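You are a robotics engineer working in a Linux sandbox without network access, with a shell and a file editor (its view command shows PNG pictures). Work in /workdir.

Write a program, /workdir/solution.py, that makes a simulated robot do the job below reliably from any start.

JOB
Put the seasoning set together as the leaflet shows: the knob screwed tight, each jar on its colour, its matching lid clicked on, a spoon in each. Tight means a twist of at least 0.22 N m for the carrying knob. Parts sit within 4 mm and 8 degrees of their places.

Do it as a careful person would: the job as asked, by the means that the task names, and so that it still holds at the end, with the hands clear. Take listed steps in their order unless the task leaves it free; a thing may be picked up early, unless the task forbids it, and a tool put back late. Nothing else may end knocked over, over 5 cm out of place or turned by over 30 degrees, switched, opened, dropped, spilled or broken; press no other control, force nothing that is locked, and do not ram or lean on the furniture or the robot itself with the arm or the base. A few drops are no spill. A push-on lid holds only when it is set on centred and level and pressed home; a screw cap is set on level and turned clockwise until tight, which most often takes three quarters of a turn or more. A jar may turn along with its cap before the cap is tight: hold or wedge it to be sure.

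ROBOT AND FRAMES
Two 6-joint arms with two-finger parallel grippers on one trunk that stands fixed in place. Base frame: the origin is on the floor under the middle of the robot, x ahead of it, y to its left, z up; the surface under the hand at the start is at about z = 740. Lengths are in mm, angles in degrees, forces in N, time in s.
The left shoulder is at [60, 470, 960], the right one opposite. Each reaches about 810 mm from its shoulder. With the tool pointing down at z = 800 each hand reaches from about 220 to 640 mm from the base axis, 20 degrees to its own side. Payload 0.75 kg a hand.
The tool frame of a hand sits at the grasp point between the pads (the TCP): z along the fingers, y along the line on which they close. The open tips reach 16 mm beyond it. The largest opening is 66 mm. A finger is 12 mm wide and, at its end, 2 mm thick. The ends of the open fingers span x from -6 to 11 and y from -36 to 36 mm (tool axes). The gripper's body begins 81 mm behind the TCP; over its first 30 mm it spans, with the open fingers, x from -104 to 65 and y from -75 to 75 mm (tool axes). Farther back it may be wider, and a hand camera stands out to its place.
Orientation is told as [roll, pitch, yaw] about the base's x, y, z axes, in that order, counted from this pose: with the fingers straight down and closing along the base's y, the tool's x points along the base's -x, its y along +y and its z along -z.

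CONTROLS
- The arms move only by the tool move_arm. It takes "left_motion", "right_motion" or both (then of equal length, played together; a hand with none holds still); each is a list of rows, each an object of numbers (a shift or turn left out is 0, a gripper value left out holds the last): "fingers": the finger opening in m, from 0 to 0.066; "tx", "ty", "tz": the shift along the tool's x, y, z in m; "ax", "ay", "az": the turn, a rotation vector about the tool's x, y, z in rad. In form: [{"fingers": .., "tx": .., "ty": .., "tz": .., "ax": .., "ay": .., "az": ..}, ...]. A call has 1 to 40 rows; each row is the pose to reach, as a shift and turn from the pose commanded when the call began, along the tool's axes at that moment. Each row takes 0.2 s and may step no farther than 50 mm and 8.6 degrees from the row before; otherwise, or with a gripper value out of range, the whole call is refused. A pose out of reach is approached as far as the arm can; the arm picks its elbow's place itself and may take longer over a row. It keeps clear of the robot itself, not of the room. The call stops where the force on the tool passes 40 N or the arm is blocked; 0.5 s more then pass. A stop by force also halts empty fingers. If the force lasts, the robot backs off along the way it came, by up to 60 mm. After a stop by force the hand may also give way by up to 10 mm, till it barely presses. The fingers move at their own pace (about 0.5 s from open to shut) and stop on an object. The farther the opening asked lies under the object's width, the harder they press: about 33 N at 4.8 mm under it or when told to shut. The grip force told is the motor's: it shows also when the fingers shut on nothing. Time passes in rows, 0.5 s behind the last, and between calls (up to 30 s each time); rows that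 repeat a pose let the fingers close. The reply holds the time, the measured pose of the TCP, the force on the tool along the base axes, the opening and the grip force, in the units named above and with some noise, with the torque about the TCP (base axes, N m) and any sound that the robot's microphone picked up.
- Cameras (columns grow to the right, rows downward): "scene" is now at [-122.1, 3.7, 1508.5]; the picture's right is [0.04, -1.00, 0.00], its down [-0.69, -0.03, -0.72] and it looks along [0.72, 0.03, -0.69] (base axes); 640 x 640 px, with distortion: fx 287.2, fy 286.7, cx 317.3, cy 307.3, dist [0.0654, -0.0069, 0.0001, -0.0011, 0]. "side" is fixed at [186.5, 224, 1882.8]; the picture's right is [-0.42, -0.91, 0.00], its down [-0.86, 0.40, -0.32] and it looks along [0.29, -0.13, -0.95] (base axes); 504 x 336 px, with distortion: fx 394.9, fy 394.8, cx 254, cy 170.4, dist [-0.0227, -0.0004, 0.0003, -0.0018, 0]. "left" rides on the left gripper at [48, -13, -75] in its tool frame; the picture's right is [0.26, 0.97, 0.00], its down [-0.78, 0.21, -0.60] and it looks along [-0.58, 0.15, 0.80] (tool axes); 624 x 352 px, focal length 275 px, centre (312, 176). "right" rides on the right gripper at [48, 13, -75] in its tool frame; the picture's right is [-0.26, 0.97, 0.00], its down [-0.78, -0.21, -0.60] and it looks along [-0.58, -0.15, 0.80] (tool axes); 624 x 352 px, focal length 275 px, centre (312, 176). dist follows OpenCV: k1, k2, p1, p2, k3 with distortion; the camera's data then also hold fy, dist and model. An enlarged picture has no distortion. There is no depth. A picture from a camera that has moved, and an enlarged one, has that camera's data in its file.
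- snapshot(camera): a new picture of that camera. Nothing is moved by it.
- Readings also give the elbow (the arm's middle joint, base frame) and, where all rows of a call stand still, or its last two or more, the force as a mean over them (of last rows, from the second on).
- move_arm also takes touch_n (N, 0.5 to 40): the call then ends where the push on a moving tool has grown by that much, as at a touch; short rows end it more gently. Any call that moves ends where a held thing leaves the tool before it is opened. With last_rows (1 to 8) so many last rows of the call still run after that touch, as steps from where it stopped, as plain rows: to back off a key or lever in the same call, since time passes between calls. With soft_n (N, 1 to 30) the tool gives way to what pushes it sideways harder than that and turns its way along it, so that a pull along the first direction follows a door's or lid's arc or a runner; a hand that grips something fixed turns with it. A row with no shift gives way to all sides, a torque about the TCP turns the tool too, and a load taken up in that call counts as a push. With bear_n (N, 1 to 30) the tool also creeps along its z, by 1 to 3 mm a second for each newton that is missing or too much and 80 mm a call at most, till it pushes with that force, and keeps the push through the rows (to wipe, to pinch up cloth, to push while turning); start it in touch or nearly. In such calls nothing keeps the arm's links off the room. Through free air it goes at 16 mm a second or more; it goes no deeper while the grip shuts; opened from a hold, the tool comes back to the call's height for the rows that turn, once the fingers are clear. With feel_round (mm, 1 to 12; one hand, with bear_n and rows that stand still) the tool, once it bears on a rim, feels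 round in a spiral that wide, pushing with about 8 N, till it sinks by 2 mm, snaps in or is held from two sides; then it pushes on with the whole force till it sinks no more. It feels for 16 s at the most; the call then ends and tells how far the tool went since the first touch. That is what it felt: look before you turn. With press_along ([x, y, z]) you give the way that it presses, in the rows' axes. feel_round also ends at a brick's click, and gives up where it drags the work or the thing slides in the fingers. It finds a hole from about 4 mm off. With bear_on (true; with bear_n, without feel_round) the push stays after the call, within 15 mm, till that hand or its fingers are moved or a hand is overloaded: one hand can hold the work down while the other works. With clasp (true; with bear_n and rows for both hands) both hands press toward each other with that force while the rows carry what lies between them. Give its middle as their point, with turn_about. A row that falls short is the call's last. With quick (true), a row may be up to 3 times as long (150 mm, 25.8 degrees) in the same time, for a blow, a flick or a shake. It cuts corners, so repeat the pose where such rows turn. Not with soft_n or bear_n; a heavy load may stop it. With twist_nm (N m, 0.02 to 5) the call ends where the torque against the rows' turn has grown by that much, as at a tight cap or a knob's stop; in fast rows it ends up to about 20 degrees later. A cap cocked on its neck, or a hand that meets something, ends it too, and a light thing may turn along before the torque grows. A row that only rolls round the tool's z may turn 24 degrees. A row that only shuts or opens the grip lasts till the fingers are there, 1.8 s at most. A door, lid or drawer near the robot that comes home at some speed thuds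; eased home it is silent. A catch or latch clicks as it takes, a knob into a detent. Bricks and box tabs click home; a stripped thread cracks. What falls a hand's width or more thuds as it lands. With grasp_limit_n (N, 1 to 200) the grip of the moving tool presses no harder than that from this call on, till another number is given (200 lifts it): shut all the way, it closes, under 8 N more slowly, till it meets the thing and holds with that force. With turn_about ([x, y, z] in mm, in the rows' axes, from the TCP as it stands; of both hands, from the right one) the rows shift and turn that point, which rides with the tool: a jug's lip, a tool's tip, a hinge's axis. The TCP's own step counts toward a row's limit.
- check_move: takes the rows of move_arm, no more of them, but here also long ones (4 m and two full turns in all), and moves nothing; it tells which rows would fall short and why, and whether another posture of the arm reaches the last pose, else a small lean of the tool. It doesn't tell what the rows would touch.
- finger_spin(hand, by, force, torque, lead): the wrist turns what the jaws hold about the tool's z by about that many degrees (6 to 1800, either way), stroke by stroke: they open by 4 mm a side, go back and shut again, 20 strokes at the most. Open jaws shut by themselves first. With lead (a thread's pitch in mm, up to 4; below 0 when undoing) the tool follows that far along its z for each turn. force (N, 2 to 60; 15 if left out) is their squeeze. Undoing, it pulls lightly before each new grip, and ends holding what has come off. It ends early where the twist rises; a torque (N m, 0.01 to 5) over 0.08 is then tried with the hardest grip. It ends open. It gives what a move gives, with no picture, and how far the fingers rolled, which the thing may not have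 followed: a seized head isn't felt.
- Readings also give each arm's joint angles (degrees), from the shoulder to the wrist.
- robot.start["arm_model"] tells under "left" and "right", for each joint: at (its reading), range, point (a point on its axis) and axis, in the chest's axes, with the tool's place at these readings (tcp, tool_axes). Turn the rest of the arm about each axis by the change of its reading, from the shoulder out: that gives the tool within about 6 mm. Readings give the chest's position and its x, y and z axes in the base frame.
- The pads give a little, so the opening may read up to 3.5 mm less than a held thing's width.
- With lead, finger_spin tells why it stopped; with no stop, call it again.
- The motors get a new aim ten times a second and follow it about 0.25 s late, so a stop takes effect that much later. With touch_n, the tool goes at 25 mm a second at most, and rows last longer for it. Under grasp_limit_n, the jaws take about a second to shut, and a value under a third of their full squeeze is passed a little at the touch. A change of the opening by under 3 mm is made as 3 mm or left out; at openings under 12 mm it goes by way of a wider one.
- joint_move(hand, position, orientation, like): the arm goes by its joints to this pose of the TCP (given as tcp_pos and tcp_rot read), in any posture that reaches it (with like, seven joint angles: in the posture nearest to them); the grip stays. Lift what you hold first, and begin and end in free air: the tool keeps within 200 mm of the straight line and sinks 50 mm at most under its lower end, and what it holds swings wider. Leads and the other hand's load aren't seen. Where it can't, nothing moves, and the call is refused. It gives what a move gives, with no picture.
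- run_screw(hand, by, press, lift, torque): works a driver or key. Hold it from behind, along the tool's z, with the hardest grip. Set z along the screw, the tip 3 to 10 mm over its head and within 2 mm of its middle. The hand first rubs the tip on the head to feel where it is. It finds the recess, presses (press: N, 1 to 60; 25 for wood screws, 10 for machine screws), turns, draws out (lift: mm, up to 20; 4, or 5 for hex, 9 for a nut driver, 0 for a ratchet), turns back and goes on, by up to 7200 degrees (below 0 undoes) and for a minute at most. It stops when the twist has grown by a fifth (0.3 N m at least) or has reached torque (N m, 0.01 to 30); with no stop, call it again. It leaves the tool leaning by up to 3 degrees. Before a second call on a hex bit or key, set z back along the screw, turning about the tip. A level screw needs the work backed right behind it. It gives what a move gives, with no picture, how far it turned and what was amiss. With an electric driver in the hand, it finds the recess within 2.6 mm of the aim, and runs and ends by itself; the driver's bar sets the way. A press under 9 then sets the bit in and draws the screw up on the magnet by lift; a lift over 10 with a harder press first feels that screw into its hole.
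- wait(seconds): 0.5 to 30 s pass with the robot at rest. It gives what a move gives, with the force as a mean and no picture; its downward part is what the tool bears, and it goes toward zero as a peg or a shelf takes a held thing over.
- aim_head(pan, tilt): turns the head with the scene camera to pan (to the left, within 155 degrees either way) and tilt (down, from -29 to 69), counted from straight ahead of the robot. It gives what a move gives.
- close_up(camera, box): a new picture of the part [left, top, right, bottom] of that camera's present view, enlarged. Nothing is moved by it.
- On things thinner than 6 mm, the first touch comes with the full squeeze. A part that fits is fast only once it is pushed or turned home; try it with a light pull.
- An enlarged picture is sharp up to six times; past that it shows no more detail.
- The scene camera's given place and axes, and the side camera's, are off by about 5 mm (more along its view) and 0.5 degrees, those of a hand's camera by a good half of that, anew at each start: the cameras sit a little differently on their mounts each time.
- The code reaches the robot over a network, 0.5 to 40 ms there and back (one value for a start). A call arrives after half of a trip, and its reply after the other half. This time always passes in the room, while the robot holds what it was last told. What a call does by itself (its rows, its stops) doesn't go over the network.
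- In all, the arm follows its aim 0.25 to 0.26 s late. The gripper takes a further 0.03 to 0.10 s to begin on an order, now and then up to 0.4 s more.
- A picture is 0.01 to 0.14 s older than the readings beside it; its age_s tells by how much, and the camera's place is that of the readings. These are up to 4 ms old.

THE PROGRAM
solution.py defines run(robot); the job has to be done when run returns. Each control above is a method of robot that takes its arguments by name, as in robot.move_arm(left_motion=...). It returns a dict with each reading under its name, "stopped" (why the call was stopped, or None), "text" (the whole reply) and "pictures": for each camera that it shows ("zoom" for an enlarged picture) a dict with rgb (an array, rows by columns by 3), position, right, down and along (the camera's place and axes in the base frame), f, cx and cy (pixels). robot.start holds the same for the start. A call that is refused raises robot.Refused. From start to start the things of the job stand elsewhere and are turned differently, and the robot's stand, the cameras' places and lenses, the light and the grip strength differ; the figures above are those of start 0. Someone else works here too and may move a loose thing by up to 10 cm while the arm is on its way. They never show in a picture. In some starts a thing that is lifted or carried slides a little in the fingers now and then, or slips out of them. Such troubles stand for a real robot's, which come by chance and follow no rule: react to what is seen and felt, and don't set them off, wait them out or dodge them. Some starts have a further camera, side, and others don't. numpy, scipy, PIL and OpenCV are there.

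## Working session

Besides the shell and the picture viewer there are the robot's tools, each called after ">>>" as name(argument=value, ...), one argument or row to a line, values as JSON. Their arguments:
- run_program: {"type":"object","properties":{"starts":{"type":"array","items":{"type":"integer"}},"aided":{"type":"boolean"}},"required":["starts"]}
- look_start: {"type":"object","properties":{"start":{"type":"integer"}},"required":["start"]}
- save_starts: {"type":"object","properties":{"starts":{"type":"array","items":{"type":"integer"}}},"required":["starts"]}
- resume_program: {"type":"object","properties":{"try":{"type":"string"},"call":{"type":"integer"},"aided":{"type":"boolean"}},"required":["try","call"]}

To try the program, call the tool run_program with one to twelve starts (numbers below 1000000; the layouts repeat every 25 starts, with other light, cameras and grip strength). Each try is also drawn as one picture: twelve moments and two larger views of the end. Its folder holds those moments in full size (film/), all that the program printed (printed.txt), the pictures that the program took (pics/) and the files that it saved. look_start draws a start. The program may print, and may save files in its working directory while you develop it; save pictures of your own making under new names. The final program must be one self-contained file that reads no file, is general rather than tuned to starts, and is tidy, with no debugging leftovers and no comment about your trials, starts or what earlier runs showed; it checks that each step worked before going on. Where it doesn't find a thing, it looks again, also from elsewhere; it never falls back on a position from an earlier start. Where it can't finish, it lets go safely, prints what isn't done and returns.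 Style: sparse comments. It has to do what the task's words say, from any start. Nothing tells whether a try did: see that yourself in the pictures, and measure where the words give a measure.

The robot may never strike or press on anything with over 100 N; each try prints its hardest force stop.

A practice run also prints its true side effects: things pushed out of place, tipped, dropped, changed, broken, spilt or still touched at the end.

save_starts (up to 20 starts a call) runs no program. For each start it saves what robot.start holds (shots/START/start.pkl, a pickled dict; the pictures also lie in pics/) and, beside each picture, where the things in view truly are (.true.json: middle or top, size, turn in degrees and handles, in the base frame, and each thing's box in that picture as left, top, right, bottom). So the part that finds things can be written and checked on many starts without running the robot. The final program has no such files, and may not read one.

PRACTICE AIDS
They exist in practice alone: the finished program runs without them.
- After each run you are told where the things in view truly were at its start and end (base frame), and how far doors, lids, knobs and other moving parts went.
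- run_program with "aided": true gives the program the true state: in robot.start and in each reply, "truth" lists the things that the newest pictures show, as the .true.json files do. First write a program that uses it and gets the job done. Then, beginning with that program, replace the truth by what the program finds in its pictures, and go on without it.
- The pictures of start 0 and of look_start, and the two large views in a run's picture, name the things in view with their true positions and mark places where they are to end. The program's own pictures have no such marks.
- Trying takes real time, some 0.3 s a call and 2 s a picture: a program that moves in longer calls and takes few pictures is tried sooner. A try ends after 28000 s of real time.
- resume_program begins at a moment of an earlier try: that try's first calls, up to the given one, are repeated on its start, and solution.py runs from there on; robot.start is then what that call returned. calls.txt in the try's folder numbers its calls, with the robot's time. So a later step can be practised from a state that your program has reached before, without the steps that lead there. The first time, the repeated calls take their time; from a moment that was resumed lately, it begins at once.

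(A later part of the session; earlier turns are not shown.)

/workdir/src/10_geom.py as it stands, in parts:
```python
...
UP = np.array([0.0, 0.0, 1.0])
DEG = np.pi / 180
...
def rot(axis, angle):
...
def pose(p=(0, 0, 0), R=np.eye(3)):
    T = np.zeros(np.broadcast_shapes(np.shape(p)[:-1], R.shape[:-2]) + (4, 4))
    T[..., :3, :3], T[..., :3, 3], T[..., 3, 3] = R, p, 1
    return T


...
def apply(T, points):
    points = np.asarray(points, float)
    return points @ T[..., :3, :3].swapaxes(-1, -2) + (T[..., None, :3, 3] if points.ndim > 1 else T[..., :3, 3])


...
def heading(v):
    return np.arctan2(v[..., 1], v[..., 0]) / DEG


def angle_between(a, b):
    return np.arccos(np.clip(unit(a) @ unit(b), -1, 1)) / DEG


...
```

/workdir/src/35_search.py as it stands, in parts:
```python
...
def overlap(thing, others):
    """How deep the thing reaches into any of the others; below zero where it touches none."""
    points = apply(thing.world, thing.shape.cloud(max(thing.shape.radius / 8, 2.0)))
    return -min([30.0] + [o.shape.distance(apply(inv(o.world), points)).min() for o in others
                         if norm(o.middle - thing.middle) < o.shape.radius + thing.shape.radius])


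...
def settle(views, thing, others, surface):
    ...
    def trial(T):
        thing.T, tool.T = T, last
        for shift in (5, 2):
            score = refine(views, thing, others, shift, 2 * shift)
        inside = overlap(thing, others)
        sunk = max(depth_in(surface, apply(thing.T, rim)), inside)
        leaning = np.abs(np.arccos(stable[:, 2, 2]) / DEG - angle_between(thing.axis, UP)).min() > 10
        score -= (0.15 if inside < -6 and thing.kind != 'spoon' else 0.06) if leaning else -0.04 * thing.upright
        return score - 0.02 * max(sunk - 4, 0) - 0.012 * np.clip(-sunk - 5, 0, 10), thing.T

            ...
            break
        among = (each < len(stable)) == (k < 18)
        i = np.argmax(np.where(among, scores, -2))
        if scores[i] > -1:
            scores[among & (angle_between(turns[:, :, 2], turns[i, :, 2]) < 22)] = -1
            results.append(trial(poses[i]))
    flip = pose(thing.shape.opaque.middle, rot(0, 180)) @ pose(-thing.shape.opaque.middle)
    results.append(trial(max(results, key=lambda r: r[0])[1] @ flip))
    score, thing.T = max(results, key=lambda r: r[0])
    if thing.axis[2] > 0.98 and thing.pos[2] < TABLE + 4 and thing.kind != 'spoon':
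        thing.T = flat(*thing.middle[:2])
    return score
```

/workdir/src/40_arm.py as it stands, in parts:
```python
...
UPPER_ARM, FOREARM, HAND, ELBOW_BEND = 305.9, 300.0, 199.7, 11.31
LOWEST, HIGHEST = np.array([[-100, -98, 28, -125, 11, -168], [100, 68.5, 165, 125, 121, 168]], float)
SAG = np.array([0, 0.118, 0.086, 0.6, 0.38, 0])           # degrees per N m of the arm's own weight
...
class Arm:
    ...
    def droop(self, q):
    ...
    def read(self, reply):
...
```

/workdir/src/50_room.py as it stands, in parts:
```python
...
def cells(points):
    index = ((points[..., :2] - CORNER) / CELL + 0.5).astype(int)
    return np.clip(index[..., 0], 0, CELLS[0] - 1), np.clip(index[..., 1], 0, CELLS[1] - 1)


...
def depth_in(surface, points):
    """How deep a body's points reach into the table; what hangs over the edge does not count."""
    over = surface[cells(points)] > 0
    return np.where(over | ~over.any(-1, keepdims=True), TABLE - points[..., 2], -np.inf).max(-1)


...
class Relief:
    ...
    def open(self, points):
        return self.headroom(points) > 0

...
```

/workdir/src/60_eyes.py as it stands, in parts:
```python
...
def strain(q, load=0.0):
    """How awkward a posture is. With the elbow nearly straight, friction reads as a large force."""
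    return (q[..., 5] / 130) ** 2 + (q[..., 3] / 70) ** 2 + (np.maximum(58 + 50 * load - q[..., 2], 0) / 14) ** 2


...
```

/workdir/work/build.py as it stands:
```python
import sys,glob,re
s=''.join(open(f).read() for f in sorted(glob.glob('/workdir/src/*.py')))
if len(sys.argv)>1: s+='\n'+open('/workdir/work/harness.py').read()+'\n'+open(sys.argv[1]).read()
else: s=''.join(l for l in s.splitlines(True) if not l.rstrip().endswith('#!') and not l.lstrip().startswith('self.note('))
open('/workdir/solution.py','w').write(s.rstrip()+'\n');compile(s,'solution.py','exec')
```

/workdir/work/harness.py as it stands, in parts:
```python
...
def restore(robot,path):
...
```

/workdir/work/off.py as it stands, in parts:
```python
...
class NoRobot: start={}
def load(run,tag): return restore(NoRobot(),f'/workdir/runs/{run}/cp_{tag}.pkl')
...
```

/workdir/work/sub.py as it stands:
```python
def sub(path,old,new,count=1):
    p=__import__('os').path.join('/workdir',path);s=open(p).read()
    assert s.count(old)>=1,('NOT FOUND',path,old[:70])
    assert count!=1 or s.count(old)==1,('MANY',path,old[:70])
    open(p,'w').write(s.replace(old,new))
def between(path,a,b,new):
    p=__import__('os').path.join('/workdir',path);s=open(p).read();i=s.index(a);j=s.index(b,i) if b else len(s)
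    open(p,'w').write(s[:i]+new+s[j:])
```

```bash
cd /workdir; cat > work/o_off.py <<'E'
exec(open('/workdir/work/off.py').read())
for f in sorted(glob.glob('/workdir/runs/06[346]_*/cp_finding_the_stand.pkl')):
    job=restore(NoRobot(),f)
    M=pickle.load(open(os.path.dirname(f)+'/moves.pkl','rb'))
    m=max(M,key=lambda m:m['q'][1]);a=getattr(job,m['side'])
    print(f.split('/')[-2],job.left.offset.round(1),job.right.offset.round(1),'max q1',m['side'],m['goal'][1].round(1),m['q'][1].round(1),(m['q']-a.offset)[1].round(1),m['miss'].round(1))
print(job.right.droop(np.array([34,68,42,30,19,145.])))
E
python3 work/o_off.py
```

```text
063_start127 [ 0.3  0.1 -0.  -1.2 -1.1 -2.1] [-0.   0.4 -0.3 -0.2 -0.6  2.3] max q1 right 59.6 59.4 59.0 [-0.1  1.5  0.8]
063_start128 [ 0.   0.1 -0.1 -3.  -1.5 -0.5] [-0.2  0.5  0.1 -2.6  2.2  2.1] max q1 right 63.8 63.6 63.1 [-0.8 -0.1  1.4]
063_start129 [ 0.7  0.3  0.1 -0.   2.1  5. ] [ 1.1  0.3 -0.1 -1.1 -1.6 -0.2] max q1 right 61.3 60.8 60.5 [ 0.6 -0.3  2.1]
063_start130 [ 0.1  0.   0.1 -1.4 -0.   0.3] [ 0.1  0.3 -0.2 -1.5  1.8  2.9] max q1 right 64.1 64.1 63.9 [ 0.3  0.9 -0.1]
063_start131 [ 0.4 -0.4  0.5 -0.9  0.1  1.9] [-0.2 -0.2  0.4  0.1  0.9  0.7] max q1 left 63.2 64.1 64.5 [ 0.9 -1.6 -0.2]
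063_start132 [ 1.2 -0.  -0.3 -2.5 -0.5 -1.4] [ 0.8  0.2 -0.4 -2.2 -1.6  0.3] max q1 right 68.6 67.9 67.6 [-0.4  0.4  5.9]
064_start132 [ 1.2 -0.1 -0.2 -2.5 -0.5 -1.4] [ 0.8  0.3 -0.6 -2.2 -1.5  0.3] max q1 right 68.0 67.3 67.0 [-0.4  0.6  5.1]
064_start133 [-0.2  0.1 -0.   0.8 -0.9 -0.8] [ 0.   0.2 -0.3 -0.1 -0.3 -0. ] max q1 left 61.9 61.9 61.8 [1.5 0.6 0.6]
064_start134 [ 0.  -0.1  0.6  2.1 -0.3  2.4] [-2.2  0.1 -0.5  7.2  0.4  0.3] max q1 left 65.5 65.7 65.8 [ 1.5 -2.   2.5]
064_start135 [-0.2  0.4 -0.3  1.6 -0.  -6.7] [-0.3  0.   0.2  2.1 -2.5  0.8] max q1 left 68.1 68.3 67.9 [ 1.8 -0.6  2.3]
064_start136 [ 1.5 -0.1  0.3 -2.6  2.4  1.5] [ 0.5  0.   0.  -0.2  0.3 -0.4] max q1 right 61.0 61.1 61.1 [2.8 1.5 2. ]
064_start137 [ 0.5  0.   0.   0.1 -0.   0.6] [ 1.4  0.3 -0.4 -2.6 -2.4  5.4] max q1 right 66.4 66.4 66.1 [0.7 0.6 3.2]
066_start134 [ 0.1 -0.2  0.6  2.1 -0.3  2.4] [-2.2  0.1 -0.5  7.2  0.4  0.2] max q1 left 65.6 65.9 66.1 [ 2.2 -1.2  0.8]
066_start137 [ 0.5 -0.   0.1  0.1 -0.1  0.5] [ 1.5  0.3 -0.3 -2.6 -2.4  5.4] max q1 left 59.0 58.9 58.9 [ 0.9 -0.4  1.3]
066_start138 [ 1.1 -0.5  0.1 -3.1 -0.1  2.3] [-0.8 -0.3  0.1  1.2  0.1  0.5] max q1 right 67.5 68.0 68.3 [ 1.3 -0.2 -1.4]
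066_start139 [-1.1  0.5 -0.3  3.8  0.8 -0.1] [ 0.4  0.3 -0.4 -0.1  0.2 -4.8] max q1 right 63.9 63.9 63.5 [-0.2 -0.4  1.5]
066_start150 [-1.1  0.2 -0.2  3.6 -0.  -1.8] [ 0.7  0.4 -0.5 -1.7  0.1 -1.1] max q1 right 65.4 65.3 64.9 [1.1 1.3 4.1]
066_start151 [ 0.9  0.4 -0.2 -0.4  0.7 -1.4] [-0.6  0.2 -0.2  2.9 -1.4 -1.8] max q1 right 63.6 63.5 63.3 [0.  0.6 1.7]
[ 0.    1.53  0.45 -0.07  0.18  0.  ]
```

```bash
cd /workdir; python3 - <<'E'
import sys; sys.path.insert(0,'/workdir/work')
from sub import *
sub('src/35_search.py','''        inside = overlap(thing, others)
        sunk = max(depth_in(surface, apply(thing.T, rim)), inside)
        leaning = np.abs(np.arccos(stable[:, 2, 2]) / DEG - angle_between(thing.axis, UP)).min() > 10
''','''        inside, points = overlap(thing, others), apply(thing.T, rim)
        sunk = max(depth_in(surface, points), inside)
        leaning = np.abs(np.arccos(stable[:, 2, 2]) / DEG - angle_between(thing.axis, UP)).min() > 10
        leaning &= surface[cells(points)].mean() > 0.85 or not surface[cells(points)].any()
''')
sub('src/35_search.py','''    score, thing.T = max(results, key=lambda r: r[0])
    if thing.axis''','''    score, T = max(results, key=lambda r: r[0])
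    thing.T = pose(T[:3, 3], rot(2, heading(T[:3, 2])) @ rot(1, angle_between(T[:3, 2], UP)))
    if thing.axis''')
sub('src/40_arm.py','[100, 68.5, 165','[100, 69.6, 165')
sub('src/60_eyes.py','''    return (q[..., 5] / 130) ** 2 + (q[..., 3] / 70) ** 2 + (np.maximum(58 + 50 * load - q[..., 2], 0) / 14) ** 2
''','''    stretch = (np.maximum(58 + 50 * load - q[..., 2], 0) / 14) ** 2 + np.maximum(q[..., 1] - 68, 0) ** 2
    return (q[..., 5] / 130) ** 2 + (q[..., 3] / 70) ** 2 + stretch
''')
E
python3 work/o16c.py; python3 work/build.py work/e12.py
```

```text
cal 0.84
cal 0.7
(72, 74) old 0.28 [281. 174. 752.] [ 0.95 -0.27 -0.17] 3.5
(72, 74) new 0.41 [282. 172. 742.] [ 0.76 -0.11  0.64] -2.4
cal 0.85
cal 0.78
(87, 89) old 0.33 [280. 162. 753.] [ 0.94  0.32 -0.13] 1.7
(87, 89) new 0.55 [283. 171. 738.] [ 0.79 -0.12  0.6 ] 2.8
5.43110071402904 spoon [[ -0.03   0.    -1.  ]
 [310.67 167.15 765.34]]
12.704250315881698 spoon [[  0.31  -0.05  -0.95]
 [307.47 167.63 765.93]]
720.0 (np.float64(8.9), array([ 0.65,  0.38, -0.66]), array([ 38.,  61.,  53., -19.,  19.,  23.]))
730.0 (np.float64(9.7), array([ 0.6 ,  0.46, -0.66]), array([36., 63., 47.,  4., 20., -5.]))
740.0 (np.float64(10.7), array([ 0.68,  0.39, -0.62]), array([ 38.,  66.,  45., -19.,  19.,  23.]))
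750.0 (np.float64(12.2), array([ 0.57,  0.57, -0.59]), array([ 34.,  68.,  42.,  30.,  19., 145.]))
753.0 (np.float64(12.7), array([ 0.61,  0.61, -0.5 ]), array([ 33.,  68.,  46.,  57.,  12., 117.]))
756.0 (np.float64(14.3), array([ 0.61,  0.61, -0.5 ]), array([ 33.,  69.,  43.,  49.,  13., -54.]))
759.0 (np.float64(16.3), array([ 0.75,  0.43, -0.5 ]), array([ 38.,  69.,  42., -37.,  12.,  41.]))
```

>>> run_program(
  starts=[16,41,19,44],
  aided=true,
)

```text
start 16: the program ran to its end; ended at 1338 s after 844 calls; force stops 0; side effects: none; picture: runs/068_start16/film.png
truly, at the start (base frame, mm): seasoning stand base middle [520.0, -2.0, 815.0], turned -1.0 degrees; short spacer middle [525.0, 443.0, 751.0], turned -138.0 degrees; jar guard middle [564.0, 190.0, 754.0], turned -5.0 degrees; long spacer middle [403.0, 267.0, 775.0], turned 172.0 degrees; red spoon jar middle [666.0, -28.0, 775.0], turned 65.0 degrees; stopper spoon middle [611.0, 437.0, 755.0], turned -61.0 degrees; yellow spoon jar middle [536.0, -295.0, 775.0], turned -81.0 degrees; stopper spoon middle [273.0, 175.0, 741.0], turned 88.0 degrees; green spoon jar middle [599.0, -206.0, 775.0], turned 121.0 degrees; stopper spoon middle [490.0, 313.0, 756.0], turned 81.0 degrees; blue spoon jar middle [688.0, -160.0, 775.0], turned 168.0 degrees; stopper spoon middle [371.0, 429.0, 755.0], turned 89.0 degrees; carrying knob middle [429.0, 204.0, 756.0], turned 132.0 degrees; red jar lid middle [548.0, -411.0, 747.0], turned 37.0 degrees; yellow jar lid middle [473.0, -178.0, 747.0], turned 33.0 degrees; green jar lid middle [370.0, 27.0, 747.0], turned 22.0 degrees
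truly, at the end (base frame, mm): seasoning stand base middle [394.0, -109.0, 815.0], turned -2.0 degrees; jar guard middle [394.0, -110.0, 794.0], turned -3.0 degrees; long spacer middle [394.0, -110.0, 843.0], turned 121.0 degrees; red spoon jar middle [349.0, -150.0, 788.0], turned 169.0 degrees; stopper spoon middle [352.0, -64.0, 813.0], turned -2.0 degrees; yellow spoon jar middle [435.0, -153.0, 788.0], turned 14.0 degrees; stopper spoon middle [435.0, -153.0, 813.0], turned -50.0 degrees; green spoon jar middle [439.0, -68.0, 788.0], turned -64.0 degrees; stopper spoon middle [439.0, -67.0, 813.0], turned 47.0 degrees; blue spoon jar middle [353.0, -64.0, 788.0], turned 147.0 degrees; stopper spoon middle [349.0, -150.0, 813.0], turned 57.0 degrees; carrying knob middle [394.0, -109.0, 894.0], turned 14.0 degrees; red jar lid middle [349.0, -150.0, 821.0], turned 76.0 degrees; yellow jar lid middle [435.0, -153.0, 821.0], turned 7.0 degrees; green jar lid middle [439.0, -68.0, 821.0], turned -154.0 degrees; blue jar lid middle [353.0, -64.0, 821.0], turned 163.0 degrees
[502] STOP stopped in row 9 (right hand): the held thing left the tool; the commanded pose is now the
Trouble with blue jar: the right arm did not get through: stopped in row 9 (right hand): the held thing left the tool; the commanded pose is now the measured one.
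  [503] done real 1144

start 41: the program ran to its end; ended at 1432 s after 859 calls; force stops 0; side effects: none; picture: runs/068_start41/film.png
truly, at the start (base frame, mm): seasoning stand base middle [520.0, -1.0, 815.0], turned 0.0 degrees; short spacer middle [525.0, 443.0, 751.0], turned -138.0 degrees; jar guard middle [564.0, 190.0, 754.0], turned -5.0 degrees; long spacer middle [403.0, 267.0, 775.0], turned 172.0 degrees; red spoon jar middle [666.0, -28.0, 775.0], turned 65.0 degrees; stopper spoon middle [611.0, 437.0, 755.0], turned -61.0 degrees; yellow spoon jar middle [536.0, -294.0, 775.0], turned -81.0 degrees; stopper spoon middle [273.0, 175.0, 741.0], turned 88.0 degrees; green spoon jar middle [600.0, -206.0, 775.0], turned 121.0 degrees; stopper spoon middle [490.0, 313.0, 756.0], turned 81.0 degrees; blue spoon jar middle [688.0, -160.0, 775.0], turned 168.0 degrees; stopper spoon middle [371.0, 429.0, 755.0], turned 89.0 degrees; carrying knob middle [429.0, 204.0, 756.0], turned 132.0 degrees; red jar lid middle [549.0, -411.0, 747.0], turned 37.0 degrees; yellow jar lid middle [473.0, -177.0, 747.0], turned 33.0 degrees; green jar lid middle [370.0, 27.0, 747.0], turned 22.0 degrees
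truly, at the end (base frame, mm): seasoning stand base middle [388.0, -107.0, 815.0], turned 7.0 degrees; jar guard middle [388.0, -106.0, 794.0], turned 6.0 degrees; long spacer middle [388.0, -106.0, 843.0], turned 133.0 degrees; red spoon jar middle [351.0, -153.0, 788.0], turned -174.0 degrees; stopper spoon middle [339.0, -68.0, 813.0], turned -3.0 degrees; yellow spoon jar middle [435.0, -143.0, 788.0], turned 8.0 degrees; stopper spoon middle [435.0, -143.0, 813.0], turned -70.0 degrees; green spoon jar middle [424.0, -58.0, 788.0], turned 3.0 degrees; stopper spoon middle [425.0, -58.0, 813.0], turned -58.0 degrees; blue spoon jar middle [339.0, -68.0, 788.0], turned -133.0 degrees; stopper spoon middle [351.0, -153.0, 813.0], turned 62.0 degrees; carrying knob middle [388.0, -107.0, 894.0], turned 24.0 degrees; red jar lid middle [351.0, -153.0, 821.0], turned 77.0 degrees; yellow jar lid middle [435.0, -143.0, 821.0], turned 2.0 degrees; green jar lid middle [424.0, -58.0, 821.0], turned -143.0 degrees; blue jar lid middle [339.0, -68.0, 821.0], turned 172.0 degrees
Trouble with moving the stand: the green lid cannot be put down as it is held.
  [87] done real 1206

start 19: the program ran to its end; ended at 1240 s after 747 calls; force stops 0; side effects: none; picture: runs/068_start19/film.png
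truly, at the start (base frame, mm): seasoning stand base middle [527.0, 13.0, 815.0], turned 83.0 degrees; short spacer middle [325.0, -3.0, 751.0], turned 50.0 degrees; jar guard middle [524.0, 215.0, 754.0], turned -96.0 degrees; long spacer middle [288.0, 102.0, 775.0], turned -166.0 degrees; red spoon jar middle [473.0, -134.0, 775.0], turned 92.0 degrees; stopper spoon middle [602.0, 389.0, 756.0], turned -41.0 degrees; yellow spoon jar middle [368.0, -421.0, 775.0], turned 88.0 degrees; stopper spoon middle [494.0, 463.0, 756.0], turned -77.0 degrees; green spoon jar middle [301.0, -204.0, 775.0], turned 162.0 degrees; stopper spoon middle [367.0, 124.0, 756.0], turned -24.0 degrees; blue spoon jar middle [620.0, -354.0, 775.0], turned -123.0 degrees; stopper spoon middle [351.0, 442.0, 755.0], turned -96.0 degrees; carrying knob middle [398.0, -195.0, 756.0], turned 33.0 degrees; red jar lid middle [670.0, -239.0, 747.0], turned -80.0 degrees; yellow jar lid middle [292.0, -368.0, 747.0], turned 3.0 degrees; green jar lid middle [305.0, -89.0, 747.0], turned -111.0 degrees
truly, at the end (base frame, mm): seasoning stand base middle [391.0, -105.0, 815.0], turned 138.0 degrees; short spacer middle [391.0, -105.0, 769.0], turned 114.0 degrees; jar guard middle [390.0, -105.0, 794.0], turned 138.0 degrees; long spacer middle [391.0, -105.0, 843.0], turned 174.0 degrees; red spoon jar middle [453.0, -101.0, 788.0], turned -167.0 degrees; stopper spoon middle [394.0, -163.0, 813.0], turned -26.0 degrees; yellow spoon jar middle [387.0, -44.0, 788.0], turned 53.0 degrees; stopper spoon middle [329.0, -110.0, 813.0], turned -49.0 degrees; green spoon jar middle [329.0, -109.0, 788.0], turned 156.0 degrees; stopper spoon middle [387.0, -44.0, 813.0], turned 14.0 degrees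; blue spoon jar middle [395.0, -164.0, 788.0], turned -76.0 degrees; stopper spoon middle [452.0, -100.0, 813.0], turned 167.0 degrees; carrying knob middle [391.0, -105.0, 894.0], turned 19.0 degrees; red jar lid middle [453.0, -101.0, 821.0], turned -2.0 degrees; yellow jar lid middle [387.0, -44.0, 821.0], turned 137.0 degrees; green jar lid middle [329.0, -109.0, 821.0], turned -41.0 degrees
done real 1072

start 44: the program ran to its end; ended at 1269 s after 771 calls; force stops 0; side effects: none; picture: runs/068_start44/film.png
truly, at the start (base frame, mm): seasoning stand base middle [527.0, 13.0, 815.0], turned 83.0 degrees; short spacer middle [325.0, -3.0, 751.0], turned 50.0 degrees; jar guard middle [524.0, 216.0, 754.0], turned -96.0 degrees; long spacer middle [288.0, 102.0, 775.0], turned -166.0 degrees; red spoon jar middle [473.0, -134.0, 775.0], turned 92.0 degrees; stopper spoon middle [602.0, 389.0, 756.0], turned -41.0 degrees; yellow spoon jar middle [368.0, -421.0, 775.0], turned 88.0 degrees; stopper spoon middle [494.0, 463.0, 756.0], turned -77.0 degrees; green spoon jar middle [301.0, -204.0, 775.0], turned 162.0 degrees; stopper spoon middle [367.0, 124.0, 756.0], turned -23.0 degrees; blue spoon jar middle [621.0, -353.0, 775.0], turned -123.0 degrees; stopper spoon middle [351.0, 443.0, 755.0], turned -96.0 degrees; carrying knob middle [398.0, -194.0, 756.0], turned 33.0 degrees; red jar lid middle [670.0, -239.0, 747.0], turned -80.0 degrees; yellow jar lid middle [292.0, -368.0, 747.0], turned 3.0 degrees; green jar lid middle [305.0, -88.0, 747.0], turned -111.0 degrees
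truly, at the end (base frame, mm): seasoning stand base middle [396.0, -106.0, 815.0], turned 135.0 degrees; short spacer middle [396.0, -106.0, 769.0], turned 111.0 degrees; jar guard middle [396.0, -105.0, 794.0], turned 135.0 degrees; long spacer middle [396.0, -105.0, 843.0], turned 170.0 degrees; red spoon jar middle [457.0, -104.0, 788.0], turned -170.0 degrees; stopper spoon middle [397.0, -167.0, 813.0], turned -36.0 degrees; yellow spoon jar middle [395.0, -45.0, 788.0], turned 51.0 degrees; stopper spoon middle [335.0, -107.0, 813.0], turned -61.0 degrees; green spoon jar middle [336.0, -107.0, 788.0], turned 108.0 degrees; stopper spoon middle [394.0, -44.0, 813.0], turned 72.0 degrees; blue spoon jar middle [398.0, -166.0, 788.0], turned -78.0 degrees; stopper spoon middle [457.0, -104.0, 813.0], turned -99.0 degrees; carrying knob middle [396.0, -106.0, 894.0], turned 7.0 degrees; red jar lid middle [457.0, -104.0, 821.0], turned -3.0 degrees; yellow jar lid middle [395.0, -45.0, 821.0], turned 117.0 degrees; green jar lid middle [336.0, -107.0, 821.0], turned -126.0 degrees
done real 1076
```

```bash
cd /workdir && python3 work/build.py && python3 work/lint.py; awk 'length>120' solution.py | head; wc -l solution.py; cp solution.py /tmp/clean_1720.py; grep -n "#" solution.py | head -50
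```

```text
undefined sink {'play'}
2405 solution.py
18:# ---------------------------------------------------------------- geometry (mm, degrees)
209:# ---------------------------------------------------------------- the gripper and the parts
267:# The colours that each kind shows, and where. Jars and lids show their own.
275:# The ways in which a kind may rest other than upright: its tilt, the height of its middle, the step between turns.
281:# Where each part is gripped: height on its axis, how far the fingertips reach past that, its width, opening to spare.
345:# ---------------------------------------------------------------- pictures and model fitting
347:# Hue against the table, its half width, and the least strength.
624:# ---------------------------------------------------------------- finding things
763:# ---------------------------------------------------------------- the arms
767:SAG = np.array([0, 0.118, 0.086, 0.6, 0.38, 0])           # degrees per N m of the arm's own weight
768:GIVE = np.array([0, 0.27, 0.25, 2.0, 1.0, 0])             # degrees per N m of a load
769:FRICTION = np.array([0.13, 0.65, 0.33, 0.1, 0.15, 0.18])  # degrees by which a joint trails its aim
1036:# ---------------------------------------------------------------- room to move in
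1043:# Heights to keep above: beyond the work area, round the shoulders, and over the robot's own body.
1147:# ---------------------------------------------------------------- getting about and keeping track of things
1390:            # Low clutter right beside the thing is most likely the thing itself, or a shadow.
1478:# ---------------------------------------------------------------- picking and placing
1905:# ---------------------------------------------------------------- the job
1907:# How high each part ends on what carries it, and how far above that it meets its opening.
```

>>> run_program(
  starts=[20,21,22,23,24],
)

```text
start 20: the program ran to its end; ended at 1207 s after 754 calls; force stops 0; side effects: none; picture: runs/069_start20/film.png
truly, at the start (base frame, mm): seasoning stand base middle [555.0, -32.0, 815.0], turned -104.0 degrees; short spacer middle [329.0, -227.0, 751.0], turned 76.0 degrees; jar guard middle [588.0, 184.0, 754.0], turned 4.0 degrees; long spacer middle [306.0, 297.0, 775.0], turned 50.0 degrees; red spoon jar middle [414.0, -197.0, 775.0], turned -105.0 degrees; stopper spoon middle [404.0, 194.0, 755.0], turned 35.0 degrees; yellow spoon jar middle [617.0, -234.0, 775.0], turned -62.0 degrees; stopper spoon middle [383.0, 72.0, 755.0], turned -138.0 degrees; green spoon jar middle [285.0, -448.0, 775.0], turned 163.0 degrees; stopper spoon middle [459.0, 174.0, 756.0], turned -39.0 degrees; blue spoon jar middle [638.0, -326.0, 775.0], turned -97.0 degrees; stopper spoon middle [326.0, 395.0, 755.0], turned -60.0 degrees; carrying knob middle [422.0, -283.0, 756.0], turned -149.0 degrees; red jar lid middle [525.0, -175.0, 747.0], turned 177.0 degrees; yellow jar lid middle [340.0, -342.0, 747.0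], turned -177.0 degrees; green jar lid middle [286.0, 17.0, 747.0], turned 116.0 degrees
truly, at the end (base frame, mm): seasoning stand base middle [386.0, -114.0, 815.0], turned -39.0 degrees; jar guard middle [386.0, -113.0, 794.0], turned -39.0 degrees; long spacer middle [386.0, -113.0, 843.0], turned -64.0 degrees; red spoon jar middle [324.0, -119.0, 788.0], turned -166.0 degrees; stopper spoon middle [392.0, -175.0, 813.0], turned 15.0 degrees; yellow spoon jar middle [392.0, -174.0, 788.0], turned -11.0 degrees; stopper spoon middle [379.0, -53.0, 813.0], turned -17.0 degrees; green spoon jar middle [446.0, -107.0, 788.0], turned -49.0 degrees; stopper spoon middle [446.0, -107.0, 813.0], turned 97.0 degrees; blue spoon jar middle [379.0, -53.0, 788.0], turned -159.0 degrees; stopper spoon middle [324.0, -119.0, 813.0], turned -57.0 degrees; carrying knob middle [386.0, -114.0, 894.0], turned -142.0 degrees; red jar lid middle [324.0, -119.0, 821.0], turned 18.0 degrees; yellow jar lid middle [392.0, -174.0, 821.0], turned -147.0 degrees; green jar lid middle [446.0, -107.0, 821.0], turned -36.0 degrees; blue jar lid middle [379.0, -53.0, 821.0], turned -96.0 degrees
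Trouble with moving the stand: the red jar is not where it was.
The set is assembled.

start 21: the program ran to its end; ended at 1548 s after 957 calls; force stops 0; side effects: none; picture: runs/069_start21/film.png
truly, at the start (base frame, mm): seasoning stand base middle [573.0, 8.0, 815.0], turned -97.0 degrees; short spacer middle [427.0, 4.0, 751.0], turned -89.0 degrees; jar guard middle [551.0, 215.0, 754.0], turned -85.0 degrees; long spacer middle [369.0, 6.0, 775.0], turned -56.0 degrees; red spoon jar middle [375.0, -69.0, 775.0], turned 80.0 degrees; stopper spoon middle [581.0, 459.0, 755.0], turned -146.0 degrees; yellow spoon jar middle [440.0, -384.0, 775.0], turned -105.0 degrees; stopper spoon middle [426.0, 268.0, 755.0], turned 128.0 degrees; green spoon jar middle [641.0, -164.0, 775.0], turned 75.0 degrees; stopper spoon middle [414.0, 464.0, 756.0], turned 84.0 degrees; blue spoon jar middle [484.0, -190.0, 775.0], turned -173.0 degrees; stopper spoon middle [535.0, 468.0, 755.0], turned 31.0 degrees; carrying knob middle [426.0, 81.0, 756.0], turned 46.0 degrees; red jar lid middle [628.0, -283.0, 747.0], turned 158.0 degrees; yellow jar lid middle [395.0, -156.0, 747.0], turned -179.0 degrees; green jar lid middle [354.0, -248.0, 747.0], turned -87.0 degrees
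truly, at the end (base frame, mm): seasoning stand base middle [417.0, -125.0, 815.0], turned -28.0 degrees; short spacer middle [417.0, -125.0, 769.0], turned -119.0 degrees; jar guard middle [417.0, -125.0, 794.0], turned -29.0 degrees; long spacer middle [417.0, -125.0, 843.0], turned -131.0 degrees; red spoon jar middle [360.0, -143.0, 788.0], turned 28.0 degrees; stopper spoon middle [399.0, -68.0, 813.0], turned 45.0 degrees; yellow spoon jar middle [435.0, -183.0, 788.0], turned -66.0 degrees; stopper spoon middle [434.0, -184.0, 813.0], turned -5.0 degrees; green spoon jar middle [475.0, -107.0, 788.0], turned -178.0 degrees; stopper spoon middle [360.0, -143.0, 813.0], turned 1.0 degrees; blue spoon jar middle [399.0, -67.0, 788.0], turned 129.0 degrees; stopper spoon middle [476.0, -108.0, 813.0], turned 84.0 degrees; carrying knob middle [417.0, -125.0, 894.0], turned 42.0 degrees; red jar lid middle [360.0, -143.0, 821.0], turned -169.0 degrees; yellow jar lid middle [435.0, -183.0, 821.0], turned -154.0 degrees; green jar lid middle [475.0, -107.0, 821.0], turned -55.0 degrees
Trouble with moving the stand: the right arm did not get through: it fell short.
Trouble with moving the stand: the stand is not in the hand.
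Trouble with red jar: the red jar is held up on its way in.
Trouble with red jar: the right arm did not get through: stopped in row 6 (right hand): the held thing left the tool; the commanded pose is now the measured one.
Trouble with spoon in the red jar: the fingers missed the spoon.
The set is assembled.

start 22: the program ran to its end; ended at 1223 s after 775 calls; force stops 0; side effects: none; picture: runs/069_start22/film.png
truly, at the start (base frame, mm): seasoning stand base middle [566.0, -9.0, 815.0], turned -18.0 degrees; short spacer middle [421.0, 124.0, 751.0], turned -61.0 degrees; jar guard middle [547.0, 217.0, 754.0], turned -89.0 degrees; long spacer middle [421.0, 76.0, 775.0], turned 31.0 degrees; red spoon jar middle [471.0, -281.0, 775.0], turned 121.0 degrees; stopper spoon middle [321.0, 429.0, 756.0], turned -101.0 degrees; yellow spoon jar middle [578.0, -172.0, 775.0], turned 53.0 degrees; stopper spoon middle [284.0, 335.0, 755.0], turned 13.0 degrees; green spoon jar middle [686.0, -307.0, 775.0], turned -63.0 degrees; stopper spoon middle [676.0, 316.0, 756.0], turned -59.0 degrees; blue spoon jar middle [660.0, -164.0, 775.0], turned 172.0 degrees; stopper spoon middle [648.0, 372.0, 755.0], turned -144.0 degrees; carrying knob middle [367.0, -16.0, 756.0], turned 156.0 degrees; red jar lid middle [364.0, -151.0, 747.0], turned 86.0 degrees; yellow jar lid middle [391.0, -359.0, 747.0], turned 99.0 degrees; green jar lid middle [477.0, -372.0, 747.0], turned -12.0 degrees
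truly, at the end (base frame, mm): seasoning stand base middle [391.0, -104.0, 815.0], turned -79.0 degrees; short spacer middle [391.0, -103.0, 769.0], turned -115.0 degrees; jar guard middle [391.0, -104.0, 794.0], turned -170.0 degrees; long spacer middle [391.0, -104.0, 843.0], turned 95.0 degrees; red spoon jar middle [340.0, -69.0, 788.0], turned 86.0 degrees; stopper spoon middle [357.0, -152.0, 813.0], turned -57.0 degrees; yellow spoon jar middle [357.0, -152.0, 788.0], turned 70.0 degrees; stopper spoon middle [340.0, -69.0, 813.0], turned 31.0 degrees; green spoon jar middle [442.0, -139.0, 788.0], turned 15.0 degrees; stopper spoon middle [425.0, -52.0, 813.0], turned -67.0 degrees; blue spoon jar middle [425.0, -53.0, 788.0], turned 70.0 degrees; stopper spoon middle [441.0, -138.0, 813.0], turned -67.0 degrees; carrying knob middle [391.0, -104.0, 894.0], turned 136.0 degrees; red jar lid middle [340.0, -69.0, 821.0], turned 29.0 degrees; yellow jar lid middle [357.0, -152.0, 821.0], turned 27.0 degrees; green jar lid middle [442.0, -139.0, 821.0], turned -17.0 degrees
The set is assembled.

start 23: the program ran to its end; ended at 1200 s after 752 calls; force stops 0; side effects: none; picture: runs/069_start23/film.png
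truly, at the start (base frame, mm): seasoning stand base middle [579.0, -40.0, 815.0], turned 177.0 degrees; short spacer middle [438.0, -119.0, 751.0], turned -117.0 degrees; jar guard middle [571.0, 183.0, 754.0], turned -85.0 degrees; long spacer middle [428.0, -47.0, 775.0], turned -36.0 degrees; red spoon jar middle [414.0, -356.0, 775.0], turned -60.0 degrees; stopper spoon middle [287.0, 292.0, 755.0], turned -45.0 degrees; yellow spoon jar middle [340.0, -79.0, 775.0], turned 59.0 degrees; stopper spoon middle [445.0, 410.0, 755.0], turned -22.0 degrees; green spoon jar middle [632.0, -194.0, 775.0], turned 78.0 degrees; stopper spoon middle [242.0, 234.0, 755.0], turned -161.0 degrees; blue spoon jar middle [652.0, -320.0, 775.0], turned -12.0 degrees; stopper spoon middle [379.0, 53.0, 755.0], turned -79.0 degrees; carrying knob middle [292.0, -182.0, 756.0], turned -134.0 degrees; red jar lid middle [291.0, -294.0, 747.0], turned -28.0 degrees; yellow jar lid middle [528.0, -248.0, 747.0], turned -132.0 degrees; green jar lid middle [403.0, -262.0, 747.0], turned 41.0 degrees
truly, at the end (base frame, mm): seasoning stand base middle [406.0, -117.0, 815.0], turned 143.0 degrees; short spacer middle [406.0, -117.0, 769.0], turned -102.0 degrees; jar guard middle [406.0, -117.0, 794.0], turned -128.0 degrees; long spacer middle [406.0, -117.0, 843.0], turned -18.0 degrees; red spoon jar middle [465.0, -109.0, 788.0], turned 60.0 degrees; stopper spoon middle [465.0, -109.0, 813.0], turned -79.0 degrees; yellow spoon jar middle [397.0, -57.0, 788.0], turned -54.0 degrees; stopper spoon middle [344.0, -124.0, 813.0], turned -46.0 degrees; green spoon jar middle [345.0, -125.0, 788.0], turned 109.0 degrees; stopper spoon middle [398.0, -57.0, 813.0], turned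 14.0 degrees; blue spoon jar middle [413.0, -177.0, 788.0], turned 41.0 degrees; stopper spoon middle [412.0, -178.0, 813.0], turned 9.0 degrees; carrying knob middle [406.0, -117.0, 894.0], turned -169.0 degrees; red jar lid middle [465.0, -109.0, 821.0], turned -88.0 degrees; yellow jar lid middle [397.0, -57.0, 821.0], turned -20.0 degrees; green jar lid middle [345.0, -125.0, 821.0], turned 107.0 degrees
The set is assembled.

start 24: the program ran to its end; ended at 1335 s after 839 calls; force stops 0; side effects: none; picture: runs/069_start24/film.png
truly, at the start (base frame, mm): seasoning stand base middle [582.0, -43.0, 815.0], turned 6.0 degrees; short spacer middle [313.0, 86.0, 751.0], turned 124.0 degrees; jar guard middle [605.0, 171.0, 754.0], turned 8.0 degrees; long spacer middle [356.0, -96.0, 775.0], turned 129.0 degrees; red spoon jar middle [421.0, -1.0, 775.0], turned -69.0 degrees; stopper spoon middle [420.0, 403.0, 755.0], turned 60.0 degrees; yellow spoon jar middle [415.0, -329.0, 775.0], turned -102.0 degrees; stopper spoon middle [393.0, 277.0, 755.0], turned -88.0 degrees; green spoon jar middle [525.0, -247.0, 775.0], turned -95.0 degrees; stopper spoon middle [292.0, 196.0, 755.0], turned -22.0 degrees; blue spoon jar middle [498.0, -391.0, 775.0], turned -157.0 degrees; stopper spoon middle [625.0, 322.0, 786.0], turned 106.0 degrees; carrying knob middle [306.0, 139.0, 756.0], turned 90.0 degrees; red jar lid middle [595.0, -328.0, 747.0], turned -23.0 degrees; yellow jar lid middle [418.0, -223.0, 747.0], turned -72.0 degrees; green jar lid middle [427.0, -105.0, 747.0], turned -30.0 degrees
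truly, at the end (base frame, mm): seasoning stand base middle [419.0, -119.0, 815.0], turned -46.0 degrees; short spacer middle [419.0, -119.0, 769.0], turned 114.0 degrees; jar guard middle [419.0, -118.0, 794.0], turned -46.0 degrees; long spacer middle [419.0, -119.0, 843.0], turned 141.0 degrees; red spoon jar middle [358.0, -117.0, 788.0], turned -78.0 degrees; stopper spoon middle [358.0, -117.0, 813.0], turned 17.0 degrees; yellow spoon jar middle [418.0, -180.0, 788.0], turned -73.0 degrees; stopper spoon middle [480.0, -121.0, 813.0], turned 22.0 degrees; green spoon jar middle [479.0, -121.0, 788.0], turned 9.0 degrees; stopper spoon middle [418.0, -181.0, 813.0], turned 31.0 degrees; blue spoon jar middle [420.0, -59.0, 788.0], turned 156.0 degrees; stopper spoon middle [421.0, -59.0, 813.0], turned 102.0 degrees; carrying knob middle [419.0, -119.0, 894.0], turned -43.0 degrees; red jar lid middle [358.0, -117.0, 821.0], turned -9.0 degrees; yellow jar lid middle [418.0, -180.0, 821.0], turned -4.0 degrees; green jar lid middle [479.0, -121.0, 821.0], turned 58.0 degrees
Trouble with spoon in the green jar: the spoon cannot be put down as it is held.
Trouble with spoon in the blue jar: the spoon cannot be taken where it is.
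Trouble with spoon in the blue jar: the spoon is not where it seemed to be.
The set is assembled.
```

View /workdir/runs/069_start21/film.png

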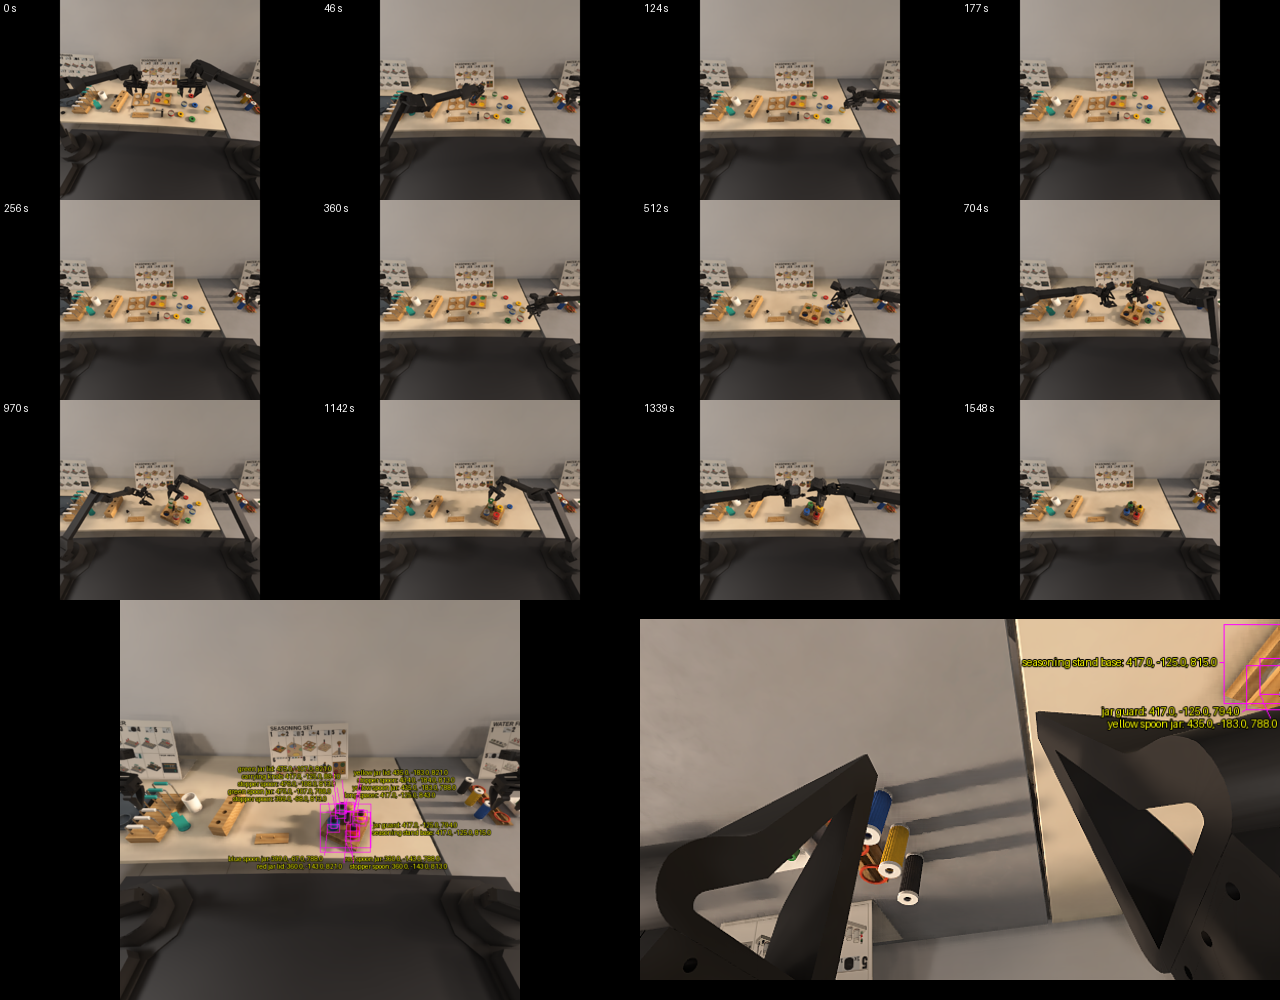

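```bash
cd /workdir; ls runs/069_start21; cat runs/069_start21/printed.txt; grep -n -i -E "twist|torque|click" runs/069_start21/calls.txt | tail -30 | cut -c1-260
```

```text
calls.txt
film
film.png
pics
printed.txt
solution.py
Trouble with moving the stand: the right arm did not get through: it fell short.
Trouble with moving the stand: the stand is not in the hand.
Trouble with red jar: the red jar is held up on its way in.
Trouble with red jar: the right arm did not get through: stopped in row 6 (right hand): the held thing left the tool; the commanded pose is now the measured one.
Trouble with spoon in the red jar: the fingers missed the spoon.
The set is assembled.
```

```bash
cd /workdir && head -5 runs/069_start21/calls.txt | cut -c1-300; grep -n -i "twist\|spin" runs/069_start21/calls.txt | cut -c1-250 | tail -20; ls runs/069_start21/pics | tail -8; grep -n "def screw\|def tighten\|def knob\|0\.22\|TIGHT" solution.py
```

```text
1 1.0 s joint_move
2 4.3 s move_arm
3 5.1 s joint_move
4 8.4 s move_arm
5 9.4 s aim_head
985_right.json
985_right.png
986_zoom.json
986_zoom.png
989_right.json
989_right.png
990_zoom.json
990_zoom.png
1911:TIGHT, PRESSES = 0.43, (11, 7, 15)
2230:    def tighten(self):
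2233:        while max(twists) < TIGHT and len(twists) < 16:
2238:    def screw(self, knob):
2261:                snug, self.tight = twist > 0.2, twist > max(TIGHT - 0.05 * tries, 0.28)
```

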